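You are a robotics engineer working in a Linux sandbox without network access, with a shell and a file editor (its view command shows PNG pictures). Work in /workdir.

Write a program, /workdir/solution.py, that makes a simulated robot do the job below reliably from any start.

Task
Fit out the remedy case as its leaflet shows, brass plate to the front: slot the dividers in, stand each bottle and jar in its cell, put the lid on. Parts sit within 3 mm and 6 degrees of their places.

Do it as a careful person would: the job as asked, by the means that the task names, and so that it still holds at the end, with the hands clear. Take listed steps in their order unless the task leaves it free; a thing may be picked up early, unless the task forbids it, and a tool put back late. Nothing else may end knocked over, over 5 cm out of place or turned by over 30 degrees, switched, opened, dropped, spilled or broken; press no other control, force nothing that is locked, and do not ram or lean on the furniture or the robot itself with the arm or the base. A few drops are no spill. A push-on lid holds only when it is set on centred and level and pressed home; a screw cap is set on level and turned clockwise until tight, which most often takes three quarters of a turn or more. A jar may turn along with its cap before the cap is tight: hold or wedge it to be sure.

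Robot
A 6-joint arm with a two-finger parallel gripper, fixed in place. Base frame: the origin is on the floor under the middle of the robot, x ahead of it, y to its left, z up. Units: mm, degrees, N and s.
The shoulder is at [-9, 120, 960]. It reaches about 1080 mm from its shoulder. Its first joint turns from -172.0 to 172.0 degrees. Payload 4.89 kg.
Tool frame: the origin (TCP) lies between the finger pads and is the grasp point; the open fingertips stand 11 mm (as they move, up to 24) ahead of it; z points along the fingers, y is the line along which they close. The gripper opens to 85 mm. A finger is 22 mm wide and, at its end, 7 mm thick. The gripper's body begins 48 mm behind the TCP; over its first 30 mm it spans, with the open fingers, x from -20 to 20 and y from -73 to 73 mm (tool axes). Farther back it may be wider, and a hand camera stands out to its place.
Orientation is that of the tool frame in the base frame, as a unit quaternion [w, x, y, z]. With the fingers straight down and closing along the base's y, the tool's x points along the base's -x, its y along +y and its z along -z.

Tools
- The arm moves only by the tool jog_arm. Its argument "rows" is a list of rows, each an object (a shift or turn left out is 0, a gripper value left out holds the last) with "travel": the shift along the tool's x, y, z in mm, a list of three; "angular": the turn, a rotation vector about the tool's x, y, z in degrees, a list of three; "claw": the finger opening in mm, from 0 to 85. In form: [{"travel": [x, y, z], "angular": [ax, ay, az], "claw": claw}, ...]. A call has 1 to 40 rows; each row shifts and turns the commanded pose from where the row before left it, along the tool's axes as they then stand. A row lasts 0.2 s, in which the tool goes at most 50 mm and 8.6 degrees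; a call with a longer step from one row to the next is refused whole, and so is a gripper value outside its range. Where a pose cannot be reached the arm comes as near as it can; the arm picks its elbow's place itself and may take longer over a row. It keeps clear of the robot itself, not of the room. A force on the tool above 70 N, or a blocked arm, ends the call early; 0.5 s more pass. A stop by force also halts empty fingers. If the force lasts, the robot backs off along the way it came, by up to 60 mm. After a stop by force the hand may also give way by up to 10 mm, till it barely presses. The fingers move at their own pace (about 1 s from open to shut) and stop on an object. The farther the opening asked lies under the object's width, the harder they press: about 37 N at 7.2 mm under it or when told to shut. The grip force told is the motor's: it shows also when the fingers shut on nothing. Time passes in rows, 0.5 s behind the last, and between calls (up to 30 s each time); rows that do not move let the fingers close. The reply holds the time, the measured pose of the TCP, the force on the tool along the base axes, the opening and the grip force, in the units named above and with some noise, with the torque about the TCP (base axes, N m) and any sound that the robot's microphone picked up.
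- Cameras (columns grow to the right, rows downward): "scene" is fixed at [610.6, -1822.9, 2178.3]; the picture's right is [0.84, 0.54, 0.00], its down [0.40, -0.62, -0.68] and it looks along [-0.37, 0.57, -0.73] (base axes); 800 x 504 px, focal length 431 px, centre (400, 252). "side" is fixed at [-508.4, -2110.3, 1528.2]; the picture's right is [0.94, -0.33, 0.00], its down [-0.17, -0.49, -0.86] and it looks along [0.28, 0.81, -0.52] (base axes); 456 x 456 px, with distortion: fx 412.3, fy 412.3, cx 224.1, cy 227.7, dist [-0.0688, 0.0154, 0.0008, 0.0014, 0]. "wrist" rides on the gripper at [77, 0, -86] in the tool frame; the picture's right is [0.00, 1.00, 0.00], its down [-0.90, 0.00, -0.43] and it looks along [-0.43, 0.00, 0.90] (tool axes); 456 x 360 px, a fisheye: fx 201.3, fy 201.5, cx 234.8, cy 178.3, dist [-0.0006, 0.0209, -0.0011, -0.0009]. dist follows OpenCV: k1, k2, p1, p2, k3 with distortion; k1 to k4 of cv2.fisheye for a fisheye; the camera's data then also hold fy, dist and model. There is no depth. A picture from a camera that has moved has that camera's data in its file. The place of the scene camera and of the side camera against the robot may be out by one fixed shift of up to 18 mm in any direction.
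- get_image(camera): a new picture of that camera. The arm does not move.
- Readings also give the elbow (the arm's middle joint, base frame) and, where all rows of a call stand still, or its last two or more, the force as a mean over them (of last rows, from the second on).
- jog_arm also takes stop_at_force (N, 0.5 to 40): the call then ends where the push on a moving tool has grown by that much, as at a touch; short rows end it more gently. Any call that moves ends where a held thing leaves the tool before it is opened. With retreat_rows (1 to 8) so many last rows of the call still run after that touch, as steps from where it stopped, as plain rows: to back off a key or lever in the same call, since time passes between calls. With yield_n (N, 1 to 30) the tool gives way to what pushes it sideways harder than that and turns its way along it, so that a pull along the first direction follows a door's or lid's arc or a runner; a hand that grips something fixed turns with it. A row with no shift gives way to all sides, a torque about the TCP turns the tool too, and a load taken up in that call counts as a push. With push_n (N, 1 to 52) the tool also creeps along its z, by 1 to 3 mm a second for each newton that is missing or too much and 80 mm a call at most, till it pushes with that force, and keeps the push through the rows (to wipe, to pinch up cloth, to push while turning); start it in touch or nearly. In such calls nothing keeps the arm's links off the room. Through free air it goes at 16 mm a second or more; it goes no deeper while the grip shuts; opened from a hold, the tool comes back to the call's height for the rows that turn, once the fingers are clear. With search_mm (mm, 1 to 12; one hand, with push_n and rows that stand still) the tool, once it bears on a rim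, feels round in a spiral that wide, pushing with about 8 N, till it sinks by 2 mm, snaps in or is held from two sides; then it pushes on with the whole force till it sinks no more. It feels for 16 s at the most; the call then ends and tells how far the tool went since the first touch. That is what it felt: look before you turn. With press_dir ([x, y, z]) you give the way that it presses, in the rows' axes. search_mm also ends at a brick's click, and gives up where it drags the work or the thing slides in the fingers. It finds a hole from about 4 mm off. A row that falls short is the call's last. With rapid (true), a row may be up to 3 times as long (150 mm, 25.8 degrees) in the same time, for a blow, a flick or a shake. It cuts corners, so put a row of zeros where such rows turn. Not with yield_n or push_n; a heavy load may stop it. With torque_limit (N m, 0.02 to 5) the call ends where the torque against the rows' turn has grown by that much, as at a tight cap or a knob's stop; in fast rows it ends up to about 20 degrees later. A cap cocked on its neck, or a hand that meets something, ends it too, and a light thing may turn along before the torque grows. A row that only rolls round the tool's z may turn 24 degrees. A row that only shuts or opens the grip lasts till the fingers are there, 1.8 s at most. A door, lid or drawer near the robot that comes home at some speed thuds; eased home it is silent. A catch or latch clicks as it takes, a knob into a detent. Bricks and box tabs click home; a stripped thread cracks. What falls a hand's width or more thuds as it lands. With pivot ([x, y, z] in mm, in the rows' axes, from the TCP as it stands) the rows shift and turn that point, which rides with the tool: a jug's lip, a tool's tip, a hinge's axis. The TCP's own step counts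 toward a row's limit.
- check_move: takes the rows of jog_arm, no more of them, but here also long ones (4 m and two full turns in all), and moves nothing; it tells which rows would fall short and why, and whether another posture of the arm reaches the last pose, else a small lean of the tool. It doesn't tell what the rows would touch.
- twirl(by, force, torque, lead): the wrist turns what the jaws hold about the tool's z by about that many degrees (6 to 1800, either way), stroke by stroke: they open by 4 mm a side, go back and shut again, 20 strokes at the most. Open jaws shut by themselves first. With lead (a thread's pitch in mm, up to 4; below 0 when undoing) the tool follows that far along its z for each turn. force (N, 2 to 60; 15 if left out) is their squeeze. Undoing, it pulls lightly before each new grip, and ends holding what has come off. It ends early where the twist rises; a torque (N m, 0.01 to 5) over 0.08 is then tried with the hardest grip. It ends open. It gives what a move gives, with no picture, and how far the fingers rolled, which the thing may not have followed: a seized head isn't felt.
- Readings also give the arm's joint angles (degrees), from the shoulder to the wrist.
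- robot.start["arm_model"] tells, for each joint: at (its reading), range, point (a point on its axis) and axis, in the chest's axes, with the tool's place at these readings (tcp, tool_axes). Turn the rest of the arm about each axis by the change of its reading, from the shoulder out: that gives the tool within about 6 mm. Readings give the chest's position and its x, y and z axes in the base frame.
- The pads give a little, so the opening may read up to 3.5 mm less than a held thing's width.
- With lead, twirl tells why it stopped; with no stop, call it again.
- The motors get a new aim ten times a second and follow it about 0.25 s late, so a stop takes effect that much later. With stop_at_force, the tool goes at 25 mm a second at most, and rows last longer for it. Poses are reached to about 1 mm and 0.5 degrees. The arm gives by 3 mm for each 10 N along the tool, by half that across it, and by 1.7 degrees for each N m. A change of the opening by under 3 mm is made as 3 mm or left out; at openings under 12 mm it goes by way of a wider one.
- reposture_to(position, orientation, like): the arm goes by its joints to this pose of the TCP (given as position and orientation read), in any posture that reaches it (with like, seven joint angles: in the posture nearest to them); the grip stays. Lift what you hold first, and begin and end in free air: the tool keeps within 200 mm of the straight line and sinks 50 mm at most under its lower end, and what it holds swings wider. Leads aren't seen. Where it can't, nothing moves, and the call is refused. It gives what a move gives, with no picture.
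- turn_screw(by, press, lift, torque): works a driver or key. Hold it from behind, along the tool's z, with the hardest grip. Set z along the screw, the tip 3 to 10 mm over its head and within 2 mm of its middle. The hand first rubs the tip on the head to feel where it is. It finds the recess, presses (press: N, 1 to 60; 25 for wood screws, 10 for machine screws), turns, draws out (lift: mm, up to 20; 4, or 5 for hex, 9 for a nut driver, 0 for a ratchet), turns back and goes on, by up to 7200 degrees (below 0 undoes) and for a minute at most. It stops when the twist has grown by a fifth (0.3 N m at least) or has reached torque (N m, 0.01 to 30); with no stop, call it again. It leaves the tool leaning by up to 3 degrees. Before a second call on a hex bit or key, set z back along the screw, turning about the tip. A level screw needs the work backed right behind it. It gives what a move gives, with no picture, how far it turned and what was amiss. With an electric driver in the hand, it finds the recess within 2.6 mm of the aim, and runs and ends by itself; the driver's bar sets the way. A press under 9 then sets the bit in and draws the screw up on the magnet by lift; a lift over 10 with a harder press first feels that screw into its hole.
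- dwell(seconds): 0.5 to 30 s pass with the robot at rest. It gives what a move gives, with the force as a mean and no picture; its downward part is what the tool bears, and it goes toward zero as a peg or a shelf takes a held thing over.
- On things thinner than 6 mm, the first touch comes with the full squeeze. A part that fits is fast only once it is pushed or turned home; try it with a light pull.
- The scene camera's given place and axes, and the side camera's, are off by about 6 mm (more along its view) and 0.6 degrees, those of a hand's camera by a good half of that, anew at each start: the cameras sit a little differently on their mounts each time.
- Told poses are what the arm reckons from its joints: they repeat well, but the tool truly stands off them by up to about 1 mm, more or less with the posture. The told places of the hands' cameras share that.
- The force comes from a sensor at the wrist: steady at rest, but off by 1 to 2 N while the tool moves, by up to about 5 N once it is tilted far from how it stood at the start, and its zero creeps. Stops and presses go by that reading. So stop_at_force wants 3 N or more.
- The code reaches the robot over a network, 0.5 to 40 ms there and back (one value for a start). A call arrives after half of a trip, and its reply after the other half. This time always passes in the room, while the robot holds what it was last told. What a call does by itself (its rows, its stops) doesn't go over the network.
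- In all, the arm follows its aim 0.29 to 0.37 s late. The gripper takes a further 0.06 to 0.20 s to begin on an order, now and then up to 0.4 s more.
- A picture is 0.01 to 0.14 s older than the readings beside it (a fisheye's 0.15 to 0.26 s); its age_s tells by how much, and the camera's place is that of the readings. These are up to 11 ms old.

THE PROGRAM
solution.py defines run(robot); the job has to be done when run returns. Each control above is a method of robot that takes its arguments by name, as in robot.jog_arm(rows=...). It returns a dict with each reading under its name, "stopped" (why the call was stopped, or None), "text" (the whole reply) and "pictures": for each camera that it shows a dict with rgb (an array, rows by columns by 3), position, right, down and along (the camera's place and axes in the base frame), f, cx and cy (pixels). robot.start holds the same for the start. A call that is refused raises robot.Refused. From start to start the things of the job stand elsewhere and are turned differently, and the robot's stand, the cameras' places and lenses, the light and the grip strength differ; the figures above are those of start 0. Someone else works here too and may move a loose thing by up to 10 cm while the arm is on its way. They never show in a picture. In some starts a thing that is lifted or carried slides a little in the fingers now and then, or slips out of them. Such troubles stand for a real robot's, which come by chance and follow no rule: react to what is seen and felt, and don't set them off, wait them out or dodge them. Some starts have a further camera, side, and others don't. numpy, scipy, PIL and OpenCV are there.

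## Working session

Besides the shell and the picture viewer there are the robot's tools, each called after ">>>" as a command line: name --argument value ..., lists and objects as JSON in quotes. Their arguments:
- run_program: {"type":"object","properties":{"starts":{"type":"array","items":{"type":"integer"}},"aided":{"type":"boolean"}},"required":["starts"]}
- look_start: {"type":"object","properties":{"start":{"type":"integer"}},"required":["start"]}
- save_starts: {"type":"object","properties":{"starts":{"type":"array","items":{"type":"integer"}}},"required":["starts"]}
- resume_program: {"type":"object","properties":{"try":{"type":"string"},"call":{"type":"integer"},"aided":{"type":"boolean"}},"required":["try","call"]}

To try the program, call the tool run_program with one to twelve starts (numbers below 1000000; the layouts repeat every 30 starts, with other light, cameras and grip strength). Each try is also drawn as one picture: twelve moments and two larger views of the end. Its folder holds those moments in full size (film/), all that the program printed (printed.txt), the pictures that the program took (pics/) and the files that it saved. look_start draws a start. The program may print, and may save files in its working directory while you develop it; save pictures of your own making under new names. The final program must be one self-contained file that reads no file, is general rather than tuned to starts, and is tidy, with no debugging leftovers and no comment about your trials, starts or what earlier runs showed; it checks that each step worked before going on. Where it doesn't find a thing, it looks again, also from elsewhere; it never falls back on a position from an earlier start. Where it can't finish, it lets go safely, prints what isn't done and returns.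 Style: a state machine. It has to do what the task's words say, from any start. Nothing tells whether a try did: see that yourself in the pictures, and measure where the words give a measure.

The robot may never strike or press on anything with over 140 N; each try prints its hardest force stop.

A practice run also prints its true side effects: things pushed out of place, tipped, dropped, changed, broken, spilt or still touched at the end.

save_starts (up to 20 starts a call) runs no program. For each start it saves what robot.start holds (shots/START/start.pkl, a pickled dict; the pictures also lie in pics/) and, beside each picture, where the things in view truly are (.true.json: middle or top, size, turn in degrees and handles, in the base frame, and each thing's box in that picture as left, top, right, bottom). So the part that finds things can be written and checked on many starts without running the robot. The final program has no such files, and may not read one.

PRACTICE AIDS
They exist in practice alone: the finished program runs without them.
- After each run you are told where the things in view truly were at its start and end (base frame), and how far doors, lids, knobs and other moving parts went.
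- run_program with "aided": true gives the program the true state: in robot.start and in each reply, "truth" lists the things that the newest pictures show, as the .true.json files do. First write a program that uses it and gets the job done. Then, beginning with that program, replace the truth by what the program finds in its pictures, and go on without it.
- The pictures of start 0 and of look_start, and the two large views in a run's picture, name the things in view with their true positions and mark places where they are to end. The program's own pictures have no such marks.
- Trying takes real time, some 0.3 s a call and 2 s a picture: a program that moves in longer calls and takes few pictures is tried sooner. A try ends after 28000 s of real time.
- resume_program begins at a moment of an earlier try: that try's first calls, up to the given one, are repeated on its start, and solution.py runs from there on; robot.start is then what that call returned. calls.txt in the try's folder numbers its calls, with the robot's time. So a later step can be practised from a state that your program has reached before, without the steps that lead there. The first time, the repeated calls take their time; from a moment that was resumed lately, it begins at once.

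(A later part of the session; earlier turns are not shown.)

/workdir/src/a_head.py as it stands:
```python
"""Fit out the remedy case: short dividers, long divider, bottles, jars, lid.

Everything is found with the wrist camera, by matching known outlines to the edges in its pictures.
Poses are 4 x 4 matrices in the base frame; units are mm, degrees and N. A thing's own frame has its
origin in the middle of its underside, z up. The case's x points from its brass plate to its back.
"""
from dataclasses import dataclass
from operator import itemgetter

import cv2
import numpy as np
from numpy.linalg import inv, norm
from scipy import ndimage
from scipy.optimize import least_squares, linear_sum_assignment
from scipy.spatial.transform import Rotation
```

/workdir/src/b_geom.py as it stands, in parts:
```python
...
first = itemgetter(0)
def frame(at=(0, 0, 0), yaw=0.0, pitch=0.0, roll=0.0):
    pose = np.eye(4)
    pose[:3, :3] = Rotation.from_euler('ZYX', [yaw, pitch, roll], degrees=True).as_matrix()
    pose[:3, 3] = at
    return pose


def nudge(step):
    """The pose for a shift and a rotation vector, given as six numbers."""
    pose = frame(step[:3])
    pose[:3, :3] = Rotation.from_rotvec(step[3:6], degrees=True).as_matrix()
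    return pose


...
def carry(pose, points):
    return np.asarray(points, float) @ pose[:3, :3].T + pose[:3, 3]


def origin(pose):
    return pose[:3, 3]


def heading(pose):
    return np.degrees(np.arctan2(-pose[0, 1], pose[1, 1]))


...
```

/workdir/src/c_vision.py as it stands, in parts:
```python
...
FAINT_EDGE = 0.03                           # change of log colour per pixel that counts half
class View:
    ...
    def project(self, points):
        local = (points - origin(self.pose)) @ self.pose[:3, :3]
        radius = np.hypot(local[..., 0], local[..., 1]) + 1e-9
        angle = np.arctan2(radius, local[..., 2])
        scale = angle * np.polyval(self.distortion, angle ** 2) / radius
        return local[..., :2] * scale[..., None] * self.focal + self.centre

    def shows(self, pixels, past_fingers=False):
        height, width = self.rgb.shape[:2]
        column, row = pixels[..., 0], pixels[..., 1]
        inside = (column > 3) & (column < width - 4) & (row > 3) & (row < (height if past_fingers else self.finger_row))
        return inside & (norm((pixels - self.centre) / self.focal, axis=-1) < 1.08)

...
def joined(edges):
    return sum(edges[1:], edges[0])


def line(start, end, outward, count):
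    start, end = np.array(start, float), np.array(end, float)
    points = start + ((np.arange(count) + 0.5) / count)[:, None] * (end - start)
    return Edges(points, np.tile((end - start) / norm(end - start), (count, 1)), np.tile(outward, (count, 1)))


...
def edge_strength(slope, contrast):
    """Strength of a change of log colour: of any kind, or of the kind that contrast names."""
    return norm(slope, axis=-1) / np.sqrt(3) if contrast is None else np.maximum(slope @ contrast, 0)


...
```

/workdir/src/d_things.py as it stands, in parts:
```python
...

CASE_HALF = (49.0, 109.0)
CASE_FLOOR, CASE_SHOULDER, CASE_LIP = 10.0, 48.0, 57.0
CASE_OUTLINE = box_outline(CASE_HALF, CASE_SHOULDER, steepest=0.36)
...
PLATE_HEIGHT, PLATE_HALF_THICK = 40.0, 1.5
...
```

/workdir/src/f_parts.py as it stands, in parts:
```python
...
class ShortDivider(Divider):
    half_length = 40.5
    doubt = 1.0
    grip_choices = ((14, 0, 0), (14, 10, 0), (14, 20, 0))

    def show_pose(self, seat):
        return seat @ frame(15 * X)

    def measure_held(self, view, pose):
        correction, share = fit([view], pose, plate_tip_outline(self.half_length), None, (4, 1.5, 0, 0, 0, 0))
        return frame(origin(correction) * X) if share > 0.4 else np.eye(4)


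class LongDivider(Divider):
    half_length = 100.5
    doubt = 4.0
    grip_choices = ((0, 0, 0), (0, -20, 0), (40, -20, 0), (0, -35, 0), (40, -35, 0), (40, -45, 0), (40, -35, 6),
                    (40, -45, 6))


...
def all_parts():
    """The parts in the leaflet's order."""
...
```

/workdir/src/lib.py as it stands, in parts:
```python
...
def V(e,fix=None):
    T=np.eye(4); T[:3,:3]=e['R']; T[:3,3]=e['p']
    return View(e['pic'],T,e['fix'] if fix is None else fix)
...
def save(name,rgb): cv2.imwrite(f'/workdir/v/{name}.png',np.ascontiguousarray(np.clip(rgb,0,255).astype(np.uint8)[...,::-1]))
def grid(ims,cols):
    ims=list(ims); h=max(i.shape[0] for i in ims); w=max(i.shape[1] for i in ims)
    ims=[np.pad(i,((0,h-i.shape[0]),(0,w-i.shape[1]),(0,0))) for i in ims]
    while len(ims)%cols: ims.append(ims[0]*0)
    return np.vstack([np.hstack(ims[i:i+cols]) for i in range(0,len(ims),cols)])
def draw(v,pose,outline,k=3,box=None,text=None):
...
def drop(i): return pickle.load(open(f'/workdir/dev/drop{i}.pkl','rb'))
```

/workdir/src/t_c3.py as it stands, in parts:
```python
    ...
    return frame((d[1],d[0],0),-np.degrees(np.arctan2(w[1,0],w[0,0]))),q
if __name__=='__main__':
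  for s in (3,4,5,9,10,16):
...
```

```bash
cd /workdir/src; cat x_dev.py x_drop.py lib.py t_f0.py t_f1.py summ.py
```

```text
# ---- dev harness
import pickle, time
np.set_printoptions(precision=1, suppress=True, linewidth=200)
LAST={}; LOG=[]; DEV={'job':None,'state':'','truth':None,'lines':[]}
def say(*a): DEV['lines'].append(' '.join(str(x) for x in a))
def _things(t): return (t['things'] if isinstance(t,dict) else t) or []
def _picture(self):
    d=self.robot.get_image(camera='wrist'); j=DEV['job']; DEV['truth']=d.get('truth')
    LOG.append(dict(tag=DEV['state']+' '+j.part.name,p=self.pose[:3,3],R=self.pose[:3,:3],pic=d['pictures']['wrist'],opening=self.opening,truth=d.get('truth'),fix=self.correction,case=j.case,held=j.held,part=j.part.pose))
    for t in _things(d.get('truth')):
        if 'short div' in t['name']: continue
        old=LAST.get(t['name']); LAST[t['name']]=np.array(t['centre'])
        if old is not None and norm(old-t['centre'])>9 and not (j.part.name.split()[0] in t['name'] and DEV['state'] not in('locate','search')): say('  ! MOVED',t['name'],old,LAST[t['name']]-old)
    return View(d['pictures']['wrist'],self.pose,self.correction)
Arm.picture=_picture
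_note=Arm.note
def _n(self,reply): _note(self,reply); DEV['reply']=reply
Arm.note=_n
_move=Arm.move
def _m(self,*way,**k):
    try: r=_move(self,*way,**k)
    except Trouble as e:
        j=DEV['job']; say('  !',type(e).__name__,'t',DEV['reply']['clock'],'in',DEV['state'],'from pick',(self.pose[:3,3]-(j.part.pose@j.grip)[:3,3]) if j.part.pose is not None and hasattr(j,'grip') else ''); raise
    if k.get('touch') and not r and DEV['state'] in('insert','regrip','press') and (norm(DEV['reply']['ft_force'])>4 or norm(self.pose[:3,3]-way[-1][:3,3])>2): say('   NOTOUCH',k.get('touch'),self.pose[:3,3]-way[-1][:3,3],np.array(DEV['reply']['ft_force']))
    if r: say('   touch',k.get('touch'),'short of aim',(self.pose[:3,3]-way[-1][:3,3]),'F',np.array(DEV['reply']['ft_force']))
    return r
Arm.move=_m
def truth_of(part,pose):
    if DEV['truth'] is None or pose is None: return ''
    key=part.name.split()[0]; c=carry(pose,part.height/2*Z)
    ts=[t for t in _things(DEV['truth']) if key in t['name']]
    if not ts: return 'unseen'
    t=min(ts,key=lambda t:norm(np.array(t['centre'])-c))
    return f"true {(np.array(t['centre'])-c)@pose[:3,:3]} tilt {t['tilt']}"
_fit=fit
def fit(views,poses,outline,contrast,spread,**k):
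    c,q=_fit(views,poses,outline,contrast,spread,**k)
    if DEV['state'] not in('search','find_case','survey'):
        j=DEV['job']; iscase=outline is CASE_OUTLINE
        say('   fit','#%d'%(len(LOG)-1),'case' if iscase else '',difference(np.eye(4),c),'%.2f'%q,'' if iscase else truth_of(j.part,np.broadcast_to(poses,(len(views),4,4))[-1]@c))
    return c,q
_cm=colour_miss
def colour_miss(a,b):
    r=_cm(a,b)
    if DEV['state'] not in('search','survey'): DEV['lines'][-1]+=' col %.2f'%r
    return r
_rf=Rim.find
def _rim(self,views,guess):
    q,p=_rf(self,views,guess); say('   rim %.2f'%q,difference(DEV['job'].case,p)[[0,1,5]]); return q,p
Rim.find=_rim
_ease=Arm.ease
def _e(self,f):
    a=self.aim; p=(self.force-f)@self.pose[:3,:3]; _ease(self,f)
    if abs(p).max()>1.2: say('   ease',p,'moved %.1f'%difference(a,self.aim)[1],(self.force-f)@self.pose[:3,:3])
Arm.ease=_e
SNAP=[]
def _plain(o): return {k:v for k,v in vars(o).items() if v is None or isinstance(v,(int,float,np.ndarray,bool,np.bool_,np.floating))}
def snap(j,name):
    SNAP.append(dict(state=name,clock=DEV['reply']['clock'],job=_plain(j),arm=_plain(j.arm),n=j.parts.index(j.part),parts=[_plain(p) for p in j.parts],racks=[j.parts[0].rack.pose,j.parts[4].rack.pose],rim=None if j.rim is None else j.rim.pattern))
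def restore(j,s):
    vars(j).update(s['job']); a=dict(s['arm']); a.pop('pose'); a.pop('opening'); vars(j.arm).update(a); j.part=j.parts[s['n']]
    if norm(difference(j.arm.aim,j.arm.pose))>2: j.arm.aim=j.arm.pose
    for p,d in zip(j.parts,s['parts']): vars(p).update({k:v for k,v in d.items() if k in('pose','home','done','setbacks')})
    j.parts[0].rack.pose,j.parts[4].rack.pose=s['racks']
    j.rim=Rim.__new__(Rim); j.rim.flatten=lambda *a: s['rim']; Rim.__init__(j.rim,None,None); del j.rim.flatten
RESUME=None
def _wrap(name):
    f=getattr(Job,name)
    def g(self):
        DEV['job']=self; DEV['state']=name; say(name,self.part.name,'t',DEV['reply']['clock']); snap(self,name)
        r=f(self)
        if name=='find_case': say('  case',self.case[:3,3],heading(self.case),self.arm.correction)
        if name in('search','survey'): say('  ',' '.join(p.name[:5]+truth_of(p,p.pose)[4:].split('tilt')[0].replace('  ',' ') for p in self.parts if p.pose is not None and not p.done and (name=='survey' or type(p) is type(self.part))))
        if name in('locate','approach'): say('   grip',self.grip[:3,3],'tilt %.0f'%np.degrees(np.arccos(-self.grip[2,2])))
        if name=='verify' and self.part.name in('linden jar','lid') and DEV['truth']: say('  FINAL',' | '.join(p.name[:5]+truth_of(p,self.case@p.goal)[4:].replace('  ',' ') for p in self.parts if p.done))
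        if name=='insert': say('   gap %.1f'%self.seat_gap)
        return r
    setattr(Job,name,g)
for _s in [n for n in 'find_case survey record approach start_over search locate pick insert draw_out regrip release verify put_back give_up press take_out retreat look_for_fallen gather lay_down stand_up stand_on_end turn_over slot_in'.split()]:
    if hasattr(Job,_s): _wrap(_s)
def run(robot):
    try:
        j=Job(robot); DEV['job']=j
        if RESUME: RESUME(j)
        j.run()
    finally:
        pickle.dump(LOG,open('log.pkl','wb')); pickle.dump(SNAP,open('snap.pkl','wb')); open('dev.txt','w').write('\n'.join(DEV['lines'])+'\n')
# ---- harness: my own drops, for pictures of fallen dividers
def _drops(j):
    arm=j.arm; j.find_case(); j.survey()
    seed=int(abs(j.case[0,3]*1000))%100000; rng=np.random.default_rng(seed)
    keep=int(rng.choice([0,1,2,4]))
    for n in range(5):
        j.part=part=j.parts[n]
        try:
            if n>=keep: j.record()
            j.approach(); j.pick()
            if n<keep:
                st=j.insert
                while st!=j.next_part: st=st()
                continue
            kind=rng.choice(['rack','rack','way','case','case'])
            if kind=='rack': pose=part.home@frame((rng.uniform(-12,4),rng.uniform(-5,5),rng.uniform(25,60)),rng.uniform(-2,2),rng.uniform(-8,8))
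            elif kind=='way': pose=part.home@nudge(difference(part.home,j.seat())*rng.uniform(.1,.8))@frame(pitch=rng.uniform(-10,10))
            else: pose=j.seat()@frame((rng.uniform(-3,15),rng.uniform(-4,15),0),0,rng.uniform(-10,10))
            arm.travel(pose@j.grip)
            if kind=='rack': arm.move(pose@j.grip,step=10)
            say('DROP',kind)
            arm.grip(14.0); arm.move(arm.aim,rest=4)
        except Trouble as e: say('trouble',e); arm.grip(14.0)
        j.hold(None); j.rise(); DEV['state']='after'
        for v in j.before: arm.travel(v.tool,opening=20.0,rest=1); arm.picture()
        old=[np.array(t['centre']) for e in LOG if e['tag']=='record '+part.name for t in _things(e['truth']) if 'divider' in t['name']]
        new=[np.array(t['centre']) for e in LOG[-4:] for t in _things(e['truth']) if 'divider' in t['name']]
        if not old: continue
        c=max(new,key=lambda c:min(norm(c-o) for o in old)); DEV['state']='close'
        for tilt,roll in ((24,0),(0,24),(-16,0),(0,-24)): arm.look(c+rng.normal(0,3,3),215.0,heading(j.case),tilt,roll)
Job.run=_drops
import pickle,glob,time,os
for f in sorted(glob.glob('/workdir/src/[a-g]_*.py')): exec(compile(open(f).read(),f,'exec'))
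np.set_printoptions(precision=2,suppress=True,linewidth=200)
STARTS=(0,1,3,5,6,7,8,9,10,11,13)
def load(run): return pickle.load(open(f'/workdir/runs/{run}/log.pkl','rb'))
def things(t): return t['things'] if isinstance(t,dict) else t
def V(e,fix=None):
    T=np.eye(4); T[:3,:3]=e['R']; T[:3,3]=e['p']
    return View(e['pic'],T,e['fix'] if fix is None else fix)
def casepose(e): return frame(e['note'][0],e['note'][1])
def save(name,rgb): cv2.imwrite(f'/workdir/v/{name}.png',np.ascontiguousarray(np.clip(rgb,0,255).astype(np.uint8)[...,::-1]))
def grid(ims,cols):
    ims=list(ims); h=max(i.shape[0] for i in ims); w=max(i.shape[1] for i in ims)
    ims=[np.pad(i,((0,h-i.shape[0]),(0,w-i.shape[1]),(0,0))) for i in ims]
    while len(ims)%cols: ims.append(ims[0]*0)
    return np.vstack([np.hstack(ims[i:i+cols]) for i in range(0,len(ims),cols)])
def draw(v,pose,outline,k=3,box=None,text=None):
    e=outline(carry(inv(pose),origin(v.pose))) if callable(outline) else outline
    uv=v.project(carry(pose,e.points))
    im=cv2.resize(v.rgb-16,None,fx=k,fy=k,interpolation=cv2.INTER_CUBIC)
    for p in uv: cv2.circle(im,tuple(np.rint((p+.5)*k-.5).astype(int).tolist()),1,(0,255,255),-1)
    if box:
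        c=(uv.min(0)+uv.max(0))/2; x0,y0=np.maximum(0,(c-np.array(box)/2)*k).astype(int); im=im[y0:y0+int(box[1]*k),x0:x0+int(box[0]*k)].copy()
    im=np.clip(im,0,255).astype(np.uint8)
    if text: cv2.putText(im,text,(3,14),0,0.45,(255,255,0),1)
    return im
def drop(i): return pickle.load(open(f'/workdir/dev/drop{i}.pkl','rb'))
class Ground:
    CORNER = frame((400, 600, 0))
    def __init__(self, board, blocks):
        self.to_grid = self.CORNER @ inv(board)
        heights = np.full((1200, 800), -12, np.float32)
        for pose, half, top in blocks:
            corners = carry(self.to_grid @ pose, np.array([(-1, -1, 1), (1, -1, 1), (1, 1, 1), (-1, 1, 1)]) * (*half, top))
            cv2.fillConvexPoly(heights, np.rint(corners[:, :2]).astype(np.int32), float(corners[0, 2]))
        self.least, self.most = ndimage.minimum_filter(heights, 5), ndimage.maximum_filter(heights, 5)
    def clearance(self, points, heights):
        local = carry(self.to_grid, points)
        column, row = np.moveaxis(np.clip(np.rint(local[..., :2]), 0, (799, 1199)).astype(int), -1, 0)
        return (local[..., 2] - heights[row, column]).min(-1)
def ground_of(d):
    S=d['snap']; case=d['case']; parts=all_parts(); n=[p.name for p in parts].index(d['name'])
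    B=[(case,(150,360),0),(case,CASE_HALF,CASE_SHOULDER),(case,(45,105),CASE_LIP),(case,(41,101),51),(case,(38,98),CASE_FLOOR)]
    B+=[(S['racks'][0],(49.5,76),13),(S['racks'][1],(12.5,109),13)]
    for k,p in enumerate(parts[:5]):
        slot=S['racks'][k==4]@p.slot
        B+=[(slot,(p.half_length+1,2),40 if k>n else 0),(case@p.goal,(p.half_length,1),40 if S['parts'][k]['done'] else 0)]
    return Ground(case,B)
def change_map(before, after, level):
    ground = np.mgrid[-150:151:50, -200:201:50, 0:1].reshape(3, -1).T + np.r_[origin(after.pose)[:2], level]
    warp, _ = cv2.findHomography(before.project(ground), after.project(ground))
    old, new = (cv2.GaussianBlur(np.log(rgb), (0, 0), 1.0) for rgb in
                (cv2.warpPerspective(before.rgb, warp, after.rgb.shape[1::-1], borderMode=cv2.BORDER_REPLICATE), after.rgb))
    new -= np.median((new - old)[60:240, 100:360], axis=(0, 1))
    slack = 0.4 * (cv2.dilate(old, None) - cv2.erode(old, None))
    change = np.maximum(abs(new - old) - slack, 0).max(-1)
    return change ** 2 / (change ** 2 + 0.06 ** 2)

def edge_maps(view, blur):
    down, right = np.gradient(cv2.GaussianBlur(np.log(view.rgb), (0, 0), 0.7), axis=(0, 1))
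    strength = np.array([edge_strength(np.cos(a) * down - np.sin(a) * right, None) for a in np.arange(12) * np.pi / 12])
    strength = np.maximum(strength - 1.5 * np.roll(strength, 6, axis=0), 0)
    strength = strength / (strength + 0.7 * FAINT_EDGE)
    return ndimage.gaussian_filter(strength, (0, blur, blur)) - 0.6*ndimage.gaussian_filter(strength, (0, 3+blur, 3+blur))-0.06

def plate_edges(h):
    n=int(h/5); out=[]
    notches,zs=((0,),(20,40)) if h<50 else ((-60,-20,20,60),(0,20))
    for y in(-1.5,1.5):
        out+=[line((-h,y,z),(h,y,z),o,min(n,12)) for z,o in((0,-Z),(40,Z))]+[line((s*h,y,0),(s*h,y,40),s*X,4) for s in(-1,1)]
        out+=[line((x+2*s,y,zs[0]),(x+2*s,y,zs[1]),-s*X,3 if h<50 else 2) for x in notches for s in(-1,1)]
    return joined(out)

def lookup(view, points):
    pixels = view.project(points)
    shown = view.shows(pixels)
    column, row = np.moveaxis(np.rint(pixels * shown[..., None]).astype(int), -1, 0)
    return pixels, shown, row, column

def score(turns, centres, h, changes, edgemaps, G):
    R=turns.as_matrix(); total=np.zeros(len(R)); Rt=R.transpose(0,2,1)
    face=np.mgrid[-1:1:(h//6+3)*1j,0:1,-1:1:5j].reshape(3,-1).T*(h-1,0,19)
    points=face@Rt+centres[:,None]
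    for view,change in changes:
        _,shown,row,column=lookup(view,points)
        sight=centres-origin(view.pose); size=abs(np.sum(sight*R[:,:,1],1))/norm(sight,axis=1)+0.3
        total+=WR*size*np.mean(shown*change[row,column],1)/len(changes)
    e=plate_edges(h)
    points=(e.points-20*Z)@Rt+centres[:,None]
    if G:
        rim=joined([line((-h,0,z),(h,0,z),Z,int(h/2)) for z in(-20,20)]+[line((x,0,-20),(x,0,20),Z,8) for x in(-h,h)]).points@Rt+centres[:,None]
        total-=0.01*(np.maximum(-G.clearance(rim,G.least)-1,0)+np.maximum(G.clearance(rim,G.most)-2.5,0))
    if edgemaps:
        along=e.along@Rt
        for view,maps in edgemaps:
            pixels,shown,row,column=lookup(view,points)
            way=view.project(points+along)-pixels
            d=np.rint(np.arctan2(way[...,1],way[...,0])*12/np.pi).astype(int)%12
            eye=turns.apply(origin(view.pose)-centres,inverse=True); eye/=norm(eye,axis=1,keepdims=True)
            w=np.where(eye[:,1:2]*e.points[:,1]>0,1,np.clip(1.3*eye@e.outward.T,0,1))*np.sqrt(1.0001-(eye@e.along.T)**2)**WL
            total+=2*np.mean(w*shown*maps[d,row,column],1)/len(edgemaps)
    return total
WR=0.3; WL=0.5
def climb(turns,centres,f,h,plan,random):
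    for keep,size,rounds,blur in plan:
        s=f(turns,centres,blur); best=np.argsort(-s)[:keep]; turns,centres,s=turns[best],centres[best],s[best]
        for _ in range(rounds):
            k=np.repeat(np.arange(len(s)),6)
            step=random.standard_normal((len(k),6))*size*(random.random((len(k),6))<0.5); step[::6]=0
            t=turns[k]*Rotation.from_rotvec(step[:,3:]/(20,h,h)); pivot=random.uniform(-1,1,(len(k),3))*(h,0,20)
            c=centres[k]+turns[k].apply(step[:,:3]+pivot)-t.apply(pivot)
            v=f(t,c,blur).reshape(-1,6); b=v.argmax(1)+6*np.arange(len(s)); turns,centres,s=t[b],c[b],v.max(1)
    best=np.argsort(-s); return turns[best],centres[best],s[best]
def topose(t,c):
    P=np.eye(4); P[:3,:3]=t.as_matrix(); P[:3,3]=c; return P@frame(-20*Z)
def err(P,t,h):
    z=carry(P,[(x,y,z) for x in(-h,h) for y in(-1.5,1.5) for z in(0,40)])[:,2]
    return np.r_[carry(P,20*Z)-t['centre'],z.min()-t['foot_top_z'][0],z.max()-t['foot_top_z'][1]]
import sys
exec(open('lib.py').read()); exec(open('t_f0.py').read())
def one(i):
    d=drop(i); h=40.5 if 'short' in d['name'] else 100.5; t0=time.time(); random=np.random.default_rng(0)
    case=d['case']; home=d['home']; after=[V(e) for e in d['after']]; close=[V(e) for e in d['close']]; G=ground_of(d)
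    changes=[]
    for e,v in zip(d['record'],after):
        m=change_map(V(e),v,case[2,3]+25)-0.5
        cv2.fillConvexPoly(m,cv2.convexHull(np.rint(v.project(carry(home,[(x,y,z) for x in(-h-3,h+3) for y in(-5,5) for z in(0,42)]))).astype(np.int32)),0)
        changes.append((v,m))
    em={b:[(v,edge_maps(v,b)) for v in after+close] for b in(2.5,1.2,0.6)}
    cm={b:[(v,cv2.GaussianBlur(m,(0,0),b or 2)) for v,m in changes] for b in(0,2.5,1.2,.6)}
    spots=carry(case,np.mgrid[-150:220:5,-160:380:5,-10:90:5].reshape(3,-1).T); spots=spots[G.clearance(spots[:,None],G.least)>-1]
    w=0
    for v,m in changes:
        _,shown,row,col=lookup(v,spots); w=w+shown*cv2.GaussianBlur(m+.4,(0,0),5)[row,col]
    spots=spots[np.argsort(-w)[:2500]]
    N=8000; Ts=[];cs=[]; out=''
    for spread,roll in(((8,12,4),0),((180,180,5),0),((180,180,180),0),((180,10,20),90),((180,10,20),-90)):
        c=spots[random.integers(0,len(spots),N)]
        T=Rotation.from_euler('ZYX',random.normal((heading(home),0,roll),spread,(N,3)),degrees=True)
        T,c,s=climb(T,c,lambda t,c,b:score(t,c,h,cm[b],b and em[b][:4],G),h,[(200,6,4,0),(50,4,10,2.5),(12,2,12,1.2)],random)
        Ts.append(T); cs.append(c); out+=' %.2f/%.0f'%(s[0],norm(c[0]-d['t']['centre']))
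    n=40; T=Rotation.concatenate(Ts+[Rotation.from_matrix(home[:3,:3])*Rotation.from_rotvec(random.normal(0,2,(n,3))/(20,h/2,h))]); c=np.vstack(cs+[carry(home,25*Z)+random.normal(0,5,(n,3))])
    T,c,s=climb(T,c,lambda t,c,b:score(t,c,h,cm[b],em[b],G),h,[(100,4,10,2.5),(50,2,16,1.2),(12,1,20,.6),(3,.4,15,.6)],random)
    P=topose(T[0],c[0]); e2=err(P,d['t'],h)
    print(i,out,np.rint(e2).astype(int),'%.2f edge %.2f'%(s[0],score(T[:1],c[:1],h,[],em[.6][4:],None)[0]),'tilt %.0f/%d'%(np.degrees(np.arccos(P[2,2])),d['t']['tilt']),'BAD' if abs(e2).max()>3.5 else '','%.0fs'%(time.time()-t0),flush=True)
    return cv2.resize(draw(close[0],P,plate_edges(h),k=3 if h<50 else 1.5,box=(100,100) if h<50 else (220,220),text=str(i)),(190,190),interpolation=cv2.INTER_AREA)
from multiprocessing import Pool
cv2.setNumThreads(1)
ims=Pool(2).map(one,[int(a) for a in sys.argv[1:]] or range(37),1); save('a',grid(ims,8))
import sys,glob,re
import numpy as np
def nums(s): return np.array([float(x) for x in s.split()])
for f in sorted(glob.glob(f'/workdir/runs/{sys.argv[1]}_start*/dev.txt'),key=lambda f:int(f.split('start')[1].split('/')[0])):
    L=open(f).read().split('\n'); print('==',f.split('/')[3],'end t',[l for l in L if ' t ' in l and l[0]!=' '][-1].split(' t ')[-1])
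    st=''
    for i,l in enumerate(L):
        if l and l[0]!=' ':
            st=l
            if l.split()[0] not in ('find_case','search','locate','pick','insert','release','verify','inspect','retreat'): print(' ',i+1,l,'<-',' '.join(L[i-2].split()[:9]) if l.startswith('draw_out') else '')
        elif 'NOTOUCH' in l: print(' ',i+1,st,l)
        elif l.startswith('   rim') and L[i-1].startswith('   rim') and max(float(l.split()[1]),float(L[i-1].split()[1]))<0.65: print(' ',i+1,st,L[i-1],l)
        elif l.startswith('  !'): print(' ',i+1,st,l)
        elif 'fit #' in l:
            m=re.search(r'true \[(.*?)\] tilt (\d+)',l); q=float(re.search(r'\] (-?\d\.\d\d)',l).group(1))
            c=nums(re.search(r'\[(.*?)\]',l).group(1))
            bad=q<0.38 or (m and (30>abs(nums(m.group(1))[:2]).max()>2.7 or int(m.group(2))>2)) or ('case' in l and (abs(c).max()>3))
            if st.startswith('insert') and (abs(c[:3]).max()>4 or abs(c[3:]).max()>3.5): bad=True
            if bad: print(' ',i+1,st.split(' t ')[0],re.sub(' +',' ',l))
        elif 'FINAL' in l:
            bad=[p for p in l.split('|') if 'true' not in p and '[' in p and (30>abs(nums(re.search(r'\[(.*?)\]',p).group(1))).max()>2.6 or int(p.split('tilt')[1])>2)]
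            if bad: print('  FINAL',bad)
```

```bash
cd /workdir/src; mkdir -p ../bak4 && cp [a-g]_*.py ../bak4/
cat > f_stray.py <<'EOF'

# ---------------------------------------------------------------------------------- a divider astray

class Ground:
    """Heights of the mat and of all that stands on it, on a grid of 1 mm."""
    SIZE = np.array([800, 1200])

    def __init__(self, middle, blocks):
        """Each block is given by its corners; a later one cuts into an earlier one."""
        self.middle, self.blocks = middle, blocks
        self.to_grid = frame((*self.SIZE / 2, 0)) @ inv(middle)
        heights = np.full(self.SIZE[::-1], -MAT_HEIGHT, np.float32)
        for corners in blocks:
            corners = carry(self.to_grid, corners)
            cv2.fillConvexPoly(heights, cv2.convexHull(np.rint(corners[:, :2]).astype(np.int32)), corners[:, 2].max())
        self.least, self.most = cv2.erode(heights, None, iterations=2), cv2.dilate(heights, None, iterations=2)

    def with_block(self, corners):
        return Ground(self.middle, self.blocks + [corners])

    def clearance(self, points, at_best=False):
        """How far the lowest of the points is over the ground, at worst or at best."""
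        local = carry(self.to_grid, points)
        column, row = np.moveaxis(np.clip(np.rint(local[..., :2]), 0, self.SIZE - 1).astype(int), -1, 0)
        return (local[..., 2] - (self.least if at_best else self.most)[row, column]).min(-1)


def change_map(before, after, level):
    """Where two pictures from the same place differ, from 0 to 1."""
    ground = np.mgrid[-150:151:50, -200:201:50, 0:1].reshape(3, -1).T + np.r_[origin(after.pose)[:2], level]
    warp, _ = cv2.findHomography(before.project(ground), after.project(ground))
    aligned = cv2.warpPerspective(before.rgb, warp, after.rgb.shape[1::-1], borderMode=cv2.BORDER_REPLICATE)
    old, new = (cv2.GaussianBlur(np.log(rgb), (0, 0), 1.0) for rgb in (aligned, after.rgb))
    new -= np.median((new - old)[60:240, 100:360], axis=(0, 1))
    slack = 0.4 * (cv2.dilate(old, None) - cv2.erode(old, None))
    change = np.maximum(abs(new - old) - slack, 0).max(-1)
    return change ** 2 / (change ** 2 + (2 * FAINT_EDGE) ** 2)


def edge_maps(view, blur):
    """For each of twelve directions, how much an edge stands out at each pixel."""
    down, right = np.gradient(cv2.GaussianBlur(np.log(view.rgb), (0, 0), 0.7), axis=(0, 1))
    strength = np.float32([edge_strength(np.cos(angle) * down - np.sin(angle) * right, None)
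                           for angle in np.arange(12) * np.pi / 12])
    strength = np.maximum(strength - 1.5 * np.roll(strength, 6, axis=0), 0)
    strength /= strength + 0.7 * FAINT_EDGE
    near, around = (ndimage.gaussian_filter(strength, (0, width, width)) for width in (blur, blur + 3))
    return near - 0.6 * around - 0.06


def carry_all(poses, points):
    return points @ poses[:, :3, :3].transpose(0, 2, 1) + poses[:, None, :3, 3]


def read_off(view, image, pixels, *layer):
    """Values of a map that was made from a view; 0 where the view shows nothing."""
    shown = view.shows(pixels)
    column, row = np.moveaxis(np.rint(pixels * shown[..., None]).astype(int), -1, 0)
    return shown * image[(*layer, row, column)]


class Hunt:
    """Finds a divider that may lie anywhere and anyhow: tries many poses, and improves on the best ones."""
    COARSE, MEDIUM, FINE = BLURS = (2.5, 1.2, 0.6)
    ATTITUDES = (((8, 12, 4), 0), ((180, 180, 5), 0), ((180, 180, 180), 0), ((180, 10, 20), 90), ((8, 8, 90), 90))

    def __init__(self, divider, others, ground, before, after):
        self.divider, self.ground = divider, ground
        self.middle = PLATE_HEIGHT / 2 * Z
        self.half = np.array([divider.half_length, 0, PLATE_HEIGHT / 2])
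        self.others = np.array([carry(other, self.middle) for other in others])
        self.edges = plate_edges(divider.half_length, divider.notches, divider.notch_span)
        self.face = self.middle + lattice(1 - self.half, self.half - 1, 11.0) * (1, 0, 1)
        self.rim = self.middle + np.vstack([lattice(self.half * start, self.half * end, 5.0) for start, end in
                                            ((-1, X - Z), (-1, Z - X), (X - Z, 1), (Z - X, 1))])
        self.random = np.random.default_rng(divider.setbacks)
        self.changes, self.pictures = [], []
        self.slot = divider.rack.pose @ divider.slot
        for old, new in zip(before, after):
            change = change_map(old, new, origin(ground.middle)[2] + 25) - 0.5
            vacated = new.project(block(self.slot, (divider.half_length + 3, 5), PLATE_HEIGHT + 2))
            cv2.fillConvexPoly(change, cv2.convexHull(np.rint(vacated).astype(np.int32)), 0)
            self.changes.append((new, {blur: cv2.GaussianBlur(change, (0, 0), blur) for blur in self.BLURS}))
        self.poses = self.first_guesses(after)

    def take_in(self, views):
        self.pictures += [(view, {blur: edge_maps(view, blur) for blur in self.BLURS}) for view in views]

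    def first_guesses(self, views):
        spots = carry(self.ground.middle, lattice((-190, -160, -10), (230, 400, 110), 5.0))
        spots = spots[self.ground.clearance(spots[:, None], at_best=True) > -1]
        change = sum(read_off(view, cv2.GaussianBlur(maps[self.FINE] + 0.4, (0, 0), 5), view.project(spots))
                     for view, maps in self.changes)
        spots = spots[np.argsort(-change)[:2500]]
        groups = []
        for spread, roll in self.ATTITUDES:
            poses = np.tile(np.eye(4), (8000, 1, 1))
            angles = self.random.normal((heading(self.slot), 0, roll), spread, (len(poses), 3))
            angles[::2, 0] += 180
            poses[:, :3, :3] = Rotation.from_euler('ZYX', angles, degrees=True).as_matrix()
            poses[:, :3, 3] = self.random.choice(spots, len(poses))
            groups.append(self.climb(poses @ frame(-self.middle), (200, 6.0, 4, self.COARSE)))
        groups.append(self.slot @ [nudge(step) for step in self.random.normal(0, (8, 2, 5, 5, 5, 2), (200, 6))])
        self.take_in(views)
        poses = np.vstack([self.climb(poses, (50, 4.0, 10, self.COARSE), (12, 2.0, 12, self.MEDIUM)) for poses in groups])
        turned_over = poses @ frame(PLATE_HEIGHT * Z, roll=180)
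        return self.climb(np.vstack([poses, turned_over]), (2 * len(poses), 1.0, 1, self.MEDIUM))

    def places(self):
        """The likeliest places, to be looked at from close by."""
        places = []
        for place in carry_all(self.poses, self.middle[None])[:, 0]:
            if all(norm(place - other) > 60 for other in places):
                places.append(place)
        return places[:3]

    def refine(self, views):
        """With views from close by: how well the best pose agrees with them, and that pose."""
        del self.pictures[len(self.changes):]
        self.take_in(views)
        poses = self.climb(self.poses, (100, 4.0, 10, self.COARSE), (50, 2.0, 16, self.MEDIUM), (12, 1.0, 20, self.FINE),
                           (3, 0.4, 15, self.FINE))
        return self.edge_score(poses, self.pictures[-len(views):], self.FINE)[0], poses[0]

    def climb(self, poses, *stages):
        """In each stage, keep so many poses and try steps of such a size on them. Gives the best pose first."""
        for keep, size, rounds, blur in stages:
            poses = poses[np.argsort(-self.score(poses, blur))[:keep]]
            for _ in range(rounds):
                steps = self.random.normal(0, size, (6 * len(poses), 6)) * self.random.integers(0, 2, (6 * len(poses), 6))
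                steps[::6] = 0
                turns = Rotation.from_rotvec(steps[:, 3:] / self.half[[2, 0, 0]])
                pivots = self.middle + self.random.uniform(-1, 1, (len(steps), 3)) * self.half
                tries = np.tile(np.eye(4), (len(steps), 1, 1))
                tries[:, :3, :3], tries[:, :3, 3] = turns.as_matrix(), steps[:, :3] + pivots - turns.apply(pivots)
                tries = np.repeat(poses, 6, axis=0) @ tries
                scores = self.score(tries, blur).reshape(-1, 6)
                poses = tries[scores.argmax(1) + 6 * np.arange(len(poses))][np.argsort(-scores.max(1))]
        return poses

    def score(self, poses, blur):
        """A good pose covers what has changed, fits the edges, rests on the ground and is not another divider's."""
        middles, face, rim = (carry_all(poses, points) for points in (self.middle[None], self.face, self.rim))
        sunk, aloft = -self.ground.clearance(rim, at_best=True) - 1.0, self.ground.clearance(rim) - 2.5
        total = -0.01 * (np.maximum(sunk, 0) + np.maximum(aloft, 0)) - (norm(middles - self.others, axis=2).min(1) < 9)
        for view, maps in self.changes:
            size = abs(self.toward(view, poses)[:, 1]) + 0.3
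            total += 0.3 * size * read_off(view, maps[blur], view.project(face)).mean(1) / len(self.changes)
        return total + self.edge_score(poses, self.pictures, blur)

    def edge_score(self, poses, pictures, blur):
        edges, total = self.edges, 0.0
        for view, maps in pictures:
            pixels = view.project(carry_all(poses, edges.points))
            along = view.project(carry_all(poses, edges.points + edges.along)) - pixels
            direction = np.rint(np.arctan2(along[..., 1], along[..., 0]) * 12 / np.pi).astype(int) % 12
            eye = self.toward(view, poses)
            in_sight = np.where(eye[:, 1:2] * edges.points[:, 1] > 0, 1, np.clip(1.3 * eye @ edges.outward.T, 0, 1))
            weight = in_sight * (1.0001 - (eye @ edges.along.T) ** 2) ** 0.25
            total += 2 * np.mean(weight * read_off(view, maps[blur], pixels, direction), axis=1) / len(pictures)
        return total

    def toward(self, view, poses):
        """For each pose, the direction of the camera in the divider's axes."""
        eye = carry_all(inv(poses), origin(view.pose)[None])[:, 0] - self.middle
        return eye / norm(eye, axis=1, keepdims=True)
EOF
python - <<'EOF'
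import re
p='/workdir/src/b_geom.py'; s=open(p).read()
s+='''

def block(pose, half, height):
    """The corners of a box that stands at a pose."""
    return carry(pose, list(product((-half[0], half[0]), (-half[1], half[1]), (0, height))))


def lattice(corner, opposite, spacing):
    """Points that fill a box, at most so far apart."""
    counts = np.ceil(abs(np.subtract(opposite, corner)) / spacing - 0.25).astype(int) + 1
    return np.stack(np.meshgrid(*map(np.linspace, corner, opposite, counts)), -1).reshape(-1, 3)
'''
open(p,'w').write(s)
p='/workdir/src/a_head.py'; s=open(p).read()
s=s.replace('from operator import','from itertools import product\nfrom operator import'); open(p,'w').write(s)
p='/workdir/src/d_things.py'; s=open(p).read()
s=s.replace("CASE_HALF = (49.0, 109.0)\n","MAT_HALF, MAT_HEIGHT = (150.0, 360.0), 12.0\nCASE_HALF = (49.0, 109.0)\n")
s+='''

def plate_edges(half_length, notches, notch_span):
    """All edges of both faces of a divider."""
    edges = []
    for y in (-PLATE_HALF_THICK, PLATE_HALF_THICK):
        edges += [line((-half_length, y, z), (half_length, y, z), outward, min(12, int(half_length / 5)))
                  for z, outward in ((0, -Z), (PLATE_HEIGHT, Z))]
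        for way in (-1, 1):
            edges.append(line((way * half_length, y, 0), (way * half_length, y, PLATE_HEIGHT), way * X, 4))
            edges += [line(*[(x + 2 * way, y, z) for z in notch_span], -way * X, 3 if len(notches) == 1 else 2)
                      for x in notches]
    return joined(edges)
'''
open(p,'w').write(s)
p='/workdir/src/f_parts.py'; s=open(p).read()
s=s.replace("    half_length = 40.5\n","    half_length = 40.5\n    notches, notch_span = (0,), (20, 40)\n").replace("    half_length = 100.5\n","    half_length = 100.5\n    notches, notch_span = (-60, -20, 20, 60), (0, 20)\n")
open(p,'w').write(s)
EOF
cat > t_f2.py <<'EOF'
import sys
exec(open('lib.py').read())
def scene(d):
    S=d['snap']; case=d['case']; parts=all_parts(); n=[p.name for p in parts].index(d['name'])
    parts[0].rack.pose,parts[4].rack.pose=S['racks']
    for p,q in zip(parts,S['parts']): p.pose=q['pose']; p.done=q['done']
    others=[p for k,p in enumerate(parts) if (k>n or p.done) and k!=n and p.pose is not None]
    B=[block(case,MAT_HALF,0),block(case,CASE_HALF,CASE_SHOULDER),block(case,(45,105),CASE_LIP),block(case,(41,101),51),block(case,(38,98),CASE_FLOOR)]
    B+=[block(r.pose,r.half,r.height) for r in(parts[0].rack,parts[4].rack)]
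    B+=[block(p.pose,p.corners[-1],p.height) for p in others]
    return parts[n],[p.pose for p in others],Ground(case,B)
def err(P,t,h):
    z=block(P,(h,1.5),40)[:,2]
    return np.r_[carry(P,20*Z)-t['centre'],z.min()-t['foot_top_z'][0],z.max()-t['foot_top_z'][1]]
def one(i):
    d=drop(i); t0=time.time(); part,others,G=scene(d); h=part.half_length
    H=Hunt(part,others,G,[V(e) for e in d['record']],[V(e) for e in d['after']]); close=[V(e) for e in d['close']]
    pl=[int(norm(p-d['t']['centre'])) for p in H.places()]
    q,P=H.refine(close); e2=err(P,d['t'],h)
    print(i,pl,np.rint(e2).astype(int),'%.2f edge %.2f'%(H.score(P[None],H.FINE)[0],q),'tilt %.0f/%d'%(np.degrees(np.arccos(P[2,2])),d['t']['tilt']),'BAD' if abs(e2).max()>3.5 else '','%.0fs'%(time.time()-t0),flush=True)
    return cv2.resize(draw(close[0],P,H.edges,k=3 if h<50 else 1.5,box=(100,100) if h<50 else (220,220),text=str(i)),(190,190),interpolation=cv2.INTER_AREA),P
if __name__=='__main__':
    from multiprocessing import Pool
    cv2.setNumThreads(1)
    ids=[int(a) for a in sys.argv[1:]] or range(37)
    r=Pool(2).map(one,ids,1); save('a',grid([a for a,_ in r],8))
    if len(ids)>30: pickle.dump([p for _,p in r],open('/workdir/dev/found.pkl','wb'))
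EOF
OMP_NUM_THREADS=1 python t_f2.py
```

```text
0 [1] [-1  0  0 -1  3] 0.33 edge 0.30 tilt 95/90  6s
1 [1, 235] [-1 -1  0  0  2] 0.58 edge 0.49 tilt 91/90  6s
2 [1, 146] [1 0 0 0 1] 0.51 edge 0.44 tilt 62/64  6s
3 [15, 79, 51] [ 1 -1 -1 -2  0] 0.27 edge 0.30 tilt 1/0  9s
4 [90, 4] [2 0 5 9 0] 0.26 edge 0.28 tilt 1/8 BAD 6s
5 [2, 267] [ 1 -1  0  0  1] 0.30 edge 0.22 tilt 2/0  6s
6 [1, 213] [1 0 1 0 0] 0.44 edge 0.37 tilt 91/90  6s
7 [6] [ 0 -3 -1 -1 -1] 0.27 edge 0.28 tilt 10/0  6s
8 [59] [ 2  0  0 -1  0] 0.33 edge 0.36 tilt 111/111  9s
9 [64, 1] [0 1 2 1 3] 0.33 edge 0.36 tilt 110/108  9s
10 [1, 236] [-1  1  0  0  1] 0.62 edge 0.52 tilt 89/90  6s
11 [10] [ 2  0  4  9 -1] 0.26 edge 0.28 tilt 0/8 BAD 6s
13 [9] [ 1 -2 10  9 10] 0.21 edge 0.20 tilt 172/0 BAD 6s
12 [21] [7 1 1 0 2] 0.25 edge 0.25 tilt 157/0 BAD 9s
14 [2, 297] [-1  1 -1 -2  0] 0.60 edge 0.50 tilt 103/103  6s
15 [10] [1 1 4 9 0] 0.25 edge 0.27 tilt 1/8 BAD 7s
16 [1, 303] [-1  0  0  0 -1] 0.40 edge 0.40 tilt 19/19  10s
17 [15] [-2 -1  9  8  9] 0.30 edge 0.29 tilt 6/0 BAD 10s
18 [1] [ 0 -1  0  0 -1] 0.52 edge 0.43 tilt 121/121  6s
19 [1, 314] [0 0 0 0 0] 0.63 edge 0.50 tilt 93/93  6s
20 [10] [-1  1  7  6  7] 0.18 edge 0.26 tilt 1/0 BAD 6s
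21 [3, 167] [0 1 1 0 2] 0.42 edge 0.40 tilt 68/70  7s
22 [1, 60] [0 0 0 0 0] 0.35 edge 0.31 tilt 2/2  10s
23 [10] [ 0  0  2  8 -2] 0.27 edge 0.29 tilt 1/3 BAD 10s
24 [1, 261] [0 0 0 0 0] 0.50 edge 0.42 tilt 90/90  6s
25 [0, 234] [-1  0  0 -1  1] 0.60 edge 0.49 tilt 92/90  7s
27 [10] [  1  14  -8   9 -25] 0.26 edge 0.31 tilt 88/8 BAD 6s
26 [5, 64] [-1  0  3  8 -2] 0.32 edge 0.34 tilt 0/3 BAD 9s
28 [10] [ 0  8 -2 -1 -3] 0.27 edge 0.28 tilt 18/11 BAD 7s
29 [1, 321] [ 0  0  1  3 -1] 0.42 edge 0.40 tilt 20/21  9s
30 [4, 98] [ 1 -1  4  8  0] 0.25 edge 0.27 tilt 2/8 BAD 7s
31 [32, 40] [ 0  2  1 -2  4] 0.33 edge 0.34 tilt 82/90 BAD 6s
32 [0] [ 0  1 -2 -2 -1] 0.35 edge 0.36 tilt 3/0  7s
34 [2, 91] [-2  0 -1 -1 -1] 0.34 edge 0.34 tilt 2/1  7s
33 [1, 280] [ 0  1  1  3 -1] 0.43 edge 0.42 tilt 15/16  10s
35 [1, 216] [-1  0  0 -1  1] 0.64 edge 0.53 tilt 76/77  8s
36 [24, 79] [ 0 -1  1  1  1] 0.38 edge 0.45 tilt 118/118  11s
```

View /workdir/start0/pics/000_scene.png

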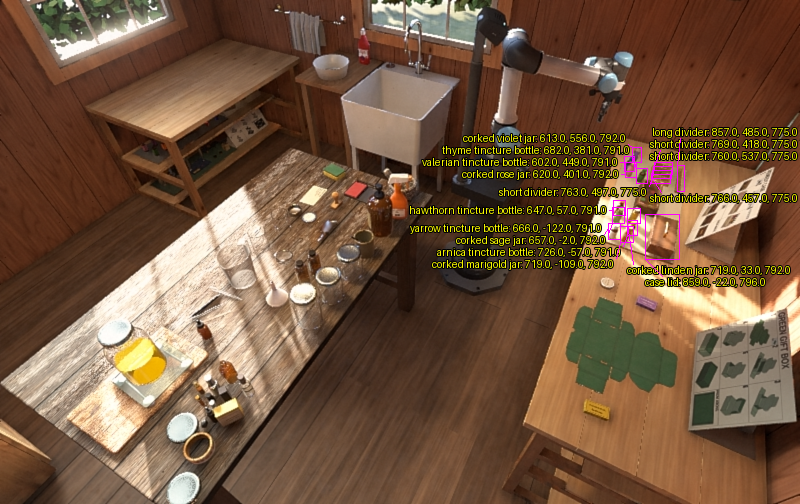

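```bash
cd /workdir/src; python - <<'EOF'
p='t_f2.py'; s=open(p).read()
s=s.replace("    B+=[block(p.pose,p.corners","    B+=[block(q,(p.half_length+1,1),0) for p in parts[:5] for q in(p.rack.pose@p.slot,case@p.goal)]\n    B+=[block(p.pose,p.corners")
open(p,'w').write(s)
EOF
OMP_NUM_THREADS=1 python t_f2.py | awk '/BAD/ || 1' | sort -n | cut -c1-80
```

```text
0 [1] [-1  0  0 -1  3] 0.33 edge 0.29 tilt 97/90  7s
1 [1, 236] [-1 -1  0 -1  2] 0.58 edge 0.49 tilt 91/90  7s
2 [1, 146] [ 1 -1  0  0  2] 0.51 edge 0.43 tilt 63/64  6s
3 [16, 76] [ 1  0 -1 -2 -1] 0.28 edge 0.31 tilt 1/0  10s
4 [97, 2] [1 0 1 2 0] 0.29 edge 0.35 tilt 7/8  7s
5 [0, 267] [ 0  0  0 -1  1] 0.37 edge 0.36 tilt 2/0  7s
6 [1, 213] [1 0 0 0 0] 0.44 edge 0.37 tilt 90/90  7s
7 [4] [ 0 -1 -4 -4 -4] 0.29 edge 0.32 tilt 3/0 BAD 7s
8 [55] [2 0 0 0 0] 0.33 edge 0.37 tilt 110/111  10s
9 [57, 2, 105] [1 1 1 1 2] 0.33 edge 0.36 tilt 110/108  10s
10 [1, 236] [-1  0  0  0  2] 0.61 edge 0.51 tilt 87/90  7s
11 [10] [ 0  0  0  0 -1] 0.28 edge 0.36 tilt 8/8  7s
12 [10, 63] [0 0 1 1 2] 0.30 edge 0.29 tilt 1/0  10s
13 [3] [ 0  0  3 -1  7] 0.25 edge 0.25 tilt 6/0 BAD 7s
14 [2, 297] [-1  1  0 -2  0] 0.60 edge 0.51 tilt 103/103  7s
15 [2] [-1  2 -1  0 -1] 0.28 edge 0.31 tilt 8/8  7s
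16 [3, 307] [-1 -1  0  2 -2] 0.40 edge 0.40 tilt 18/19  10s
17 [14] [-2 -1  6  6  7] 0.32 edge 0.30 tilt 5/0 BAD 10s
18 [1] [ 0 -1  0  0  0] 0.52 edge 0.42 tilt 122/121  7s
19 [1, 314] [0 0 0 0 0] 0.63 edge 0.50 tilt 93/93  7s
20 [6, 296] [0 1 1 0 1] 0.26 edge 0.30 tilt 3/0  7s
21 [2, 167] [ 0  1  0 -1  1] 0.42 edge 0.40 tilt 70/70  7s
22 [1, 64] [-1  1  1  0  1] 0.35 edge 0.31 tilt 2/2  10s
23 [13, 59] [ 1 -1 -2  0 -2] 0.29 edge 0.31 tilt 3/3  10s
24 [1, 261] [ 0  0  0 -1  0] 0.50 edge 0.42 tilt 91/90  7s
25 [1, 233] [-1  1  0 -1  0] 0.60 edge 0.50 tilt 91/90  7s
26 [5] [ 0  0  2  6 -1] 0.33 edge 0.34 tilt 1/3 BAD 10s
27 [11] [-2 -4  9  8 10] 0.25 edge 0.26 tilt 2/8 BAD 7s
28 [2] [ 0  0 -1 -1 -2] 0.27 edge 0.29 tilt 11/11  7s
29 [0, 312] [0 0 1 2 0] 0.42 edge 0.41 tilt 21/21  10s
30 [2] [-1  1 -1 -1 -2] 0.31 edge 0.37 tilt 8/8  7s
31 [30, 43] [ 18 -21  11 -12  36] 0.36 edge 0.37 tilt 12/90 BAD 7s
32 [1] [-1  0 -2 -2 -1] 0.36 edge 0.36 tilt 3/0  7s
33 [2, 286] [ 0  0  0  2 -1] 0.43 edge 0.43 tilt 15/16  10s
34 [3] [-2  0 -1 -1 -1] 0.34 edge 0.34 tilt 2/1  7s
35 [0, 215] [-1  0  0  0  1] 0.63 edge 0.51 tilt 76/77  7s
36 [25, 99] [ 0  0  0 -1  1] 0.38 edge 0.41 tilt 118/118  11s
```

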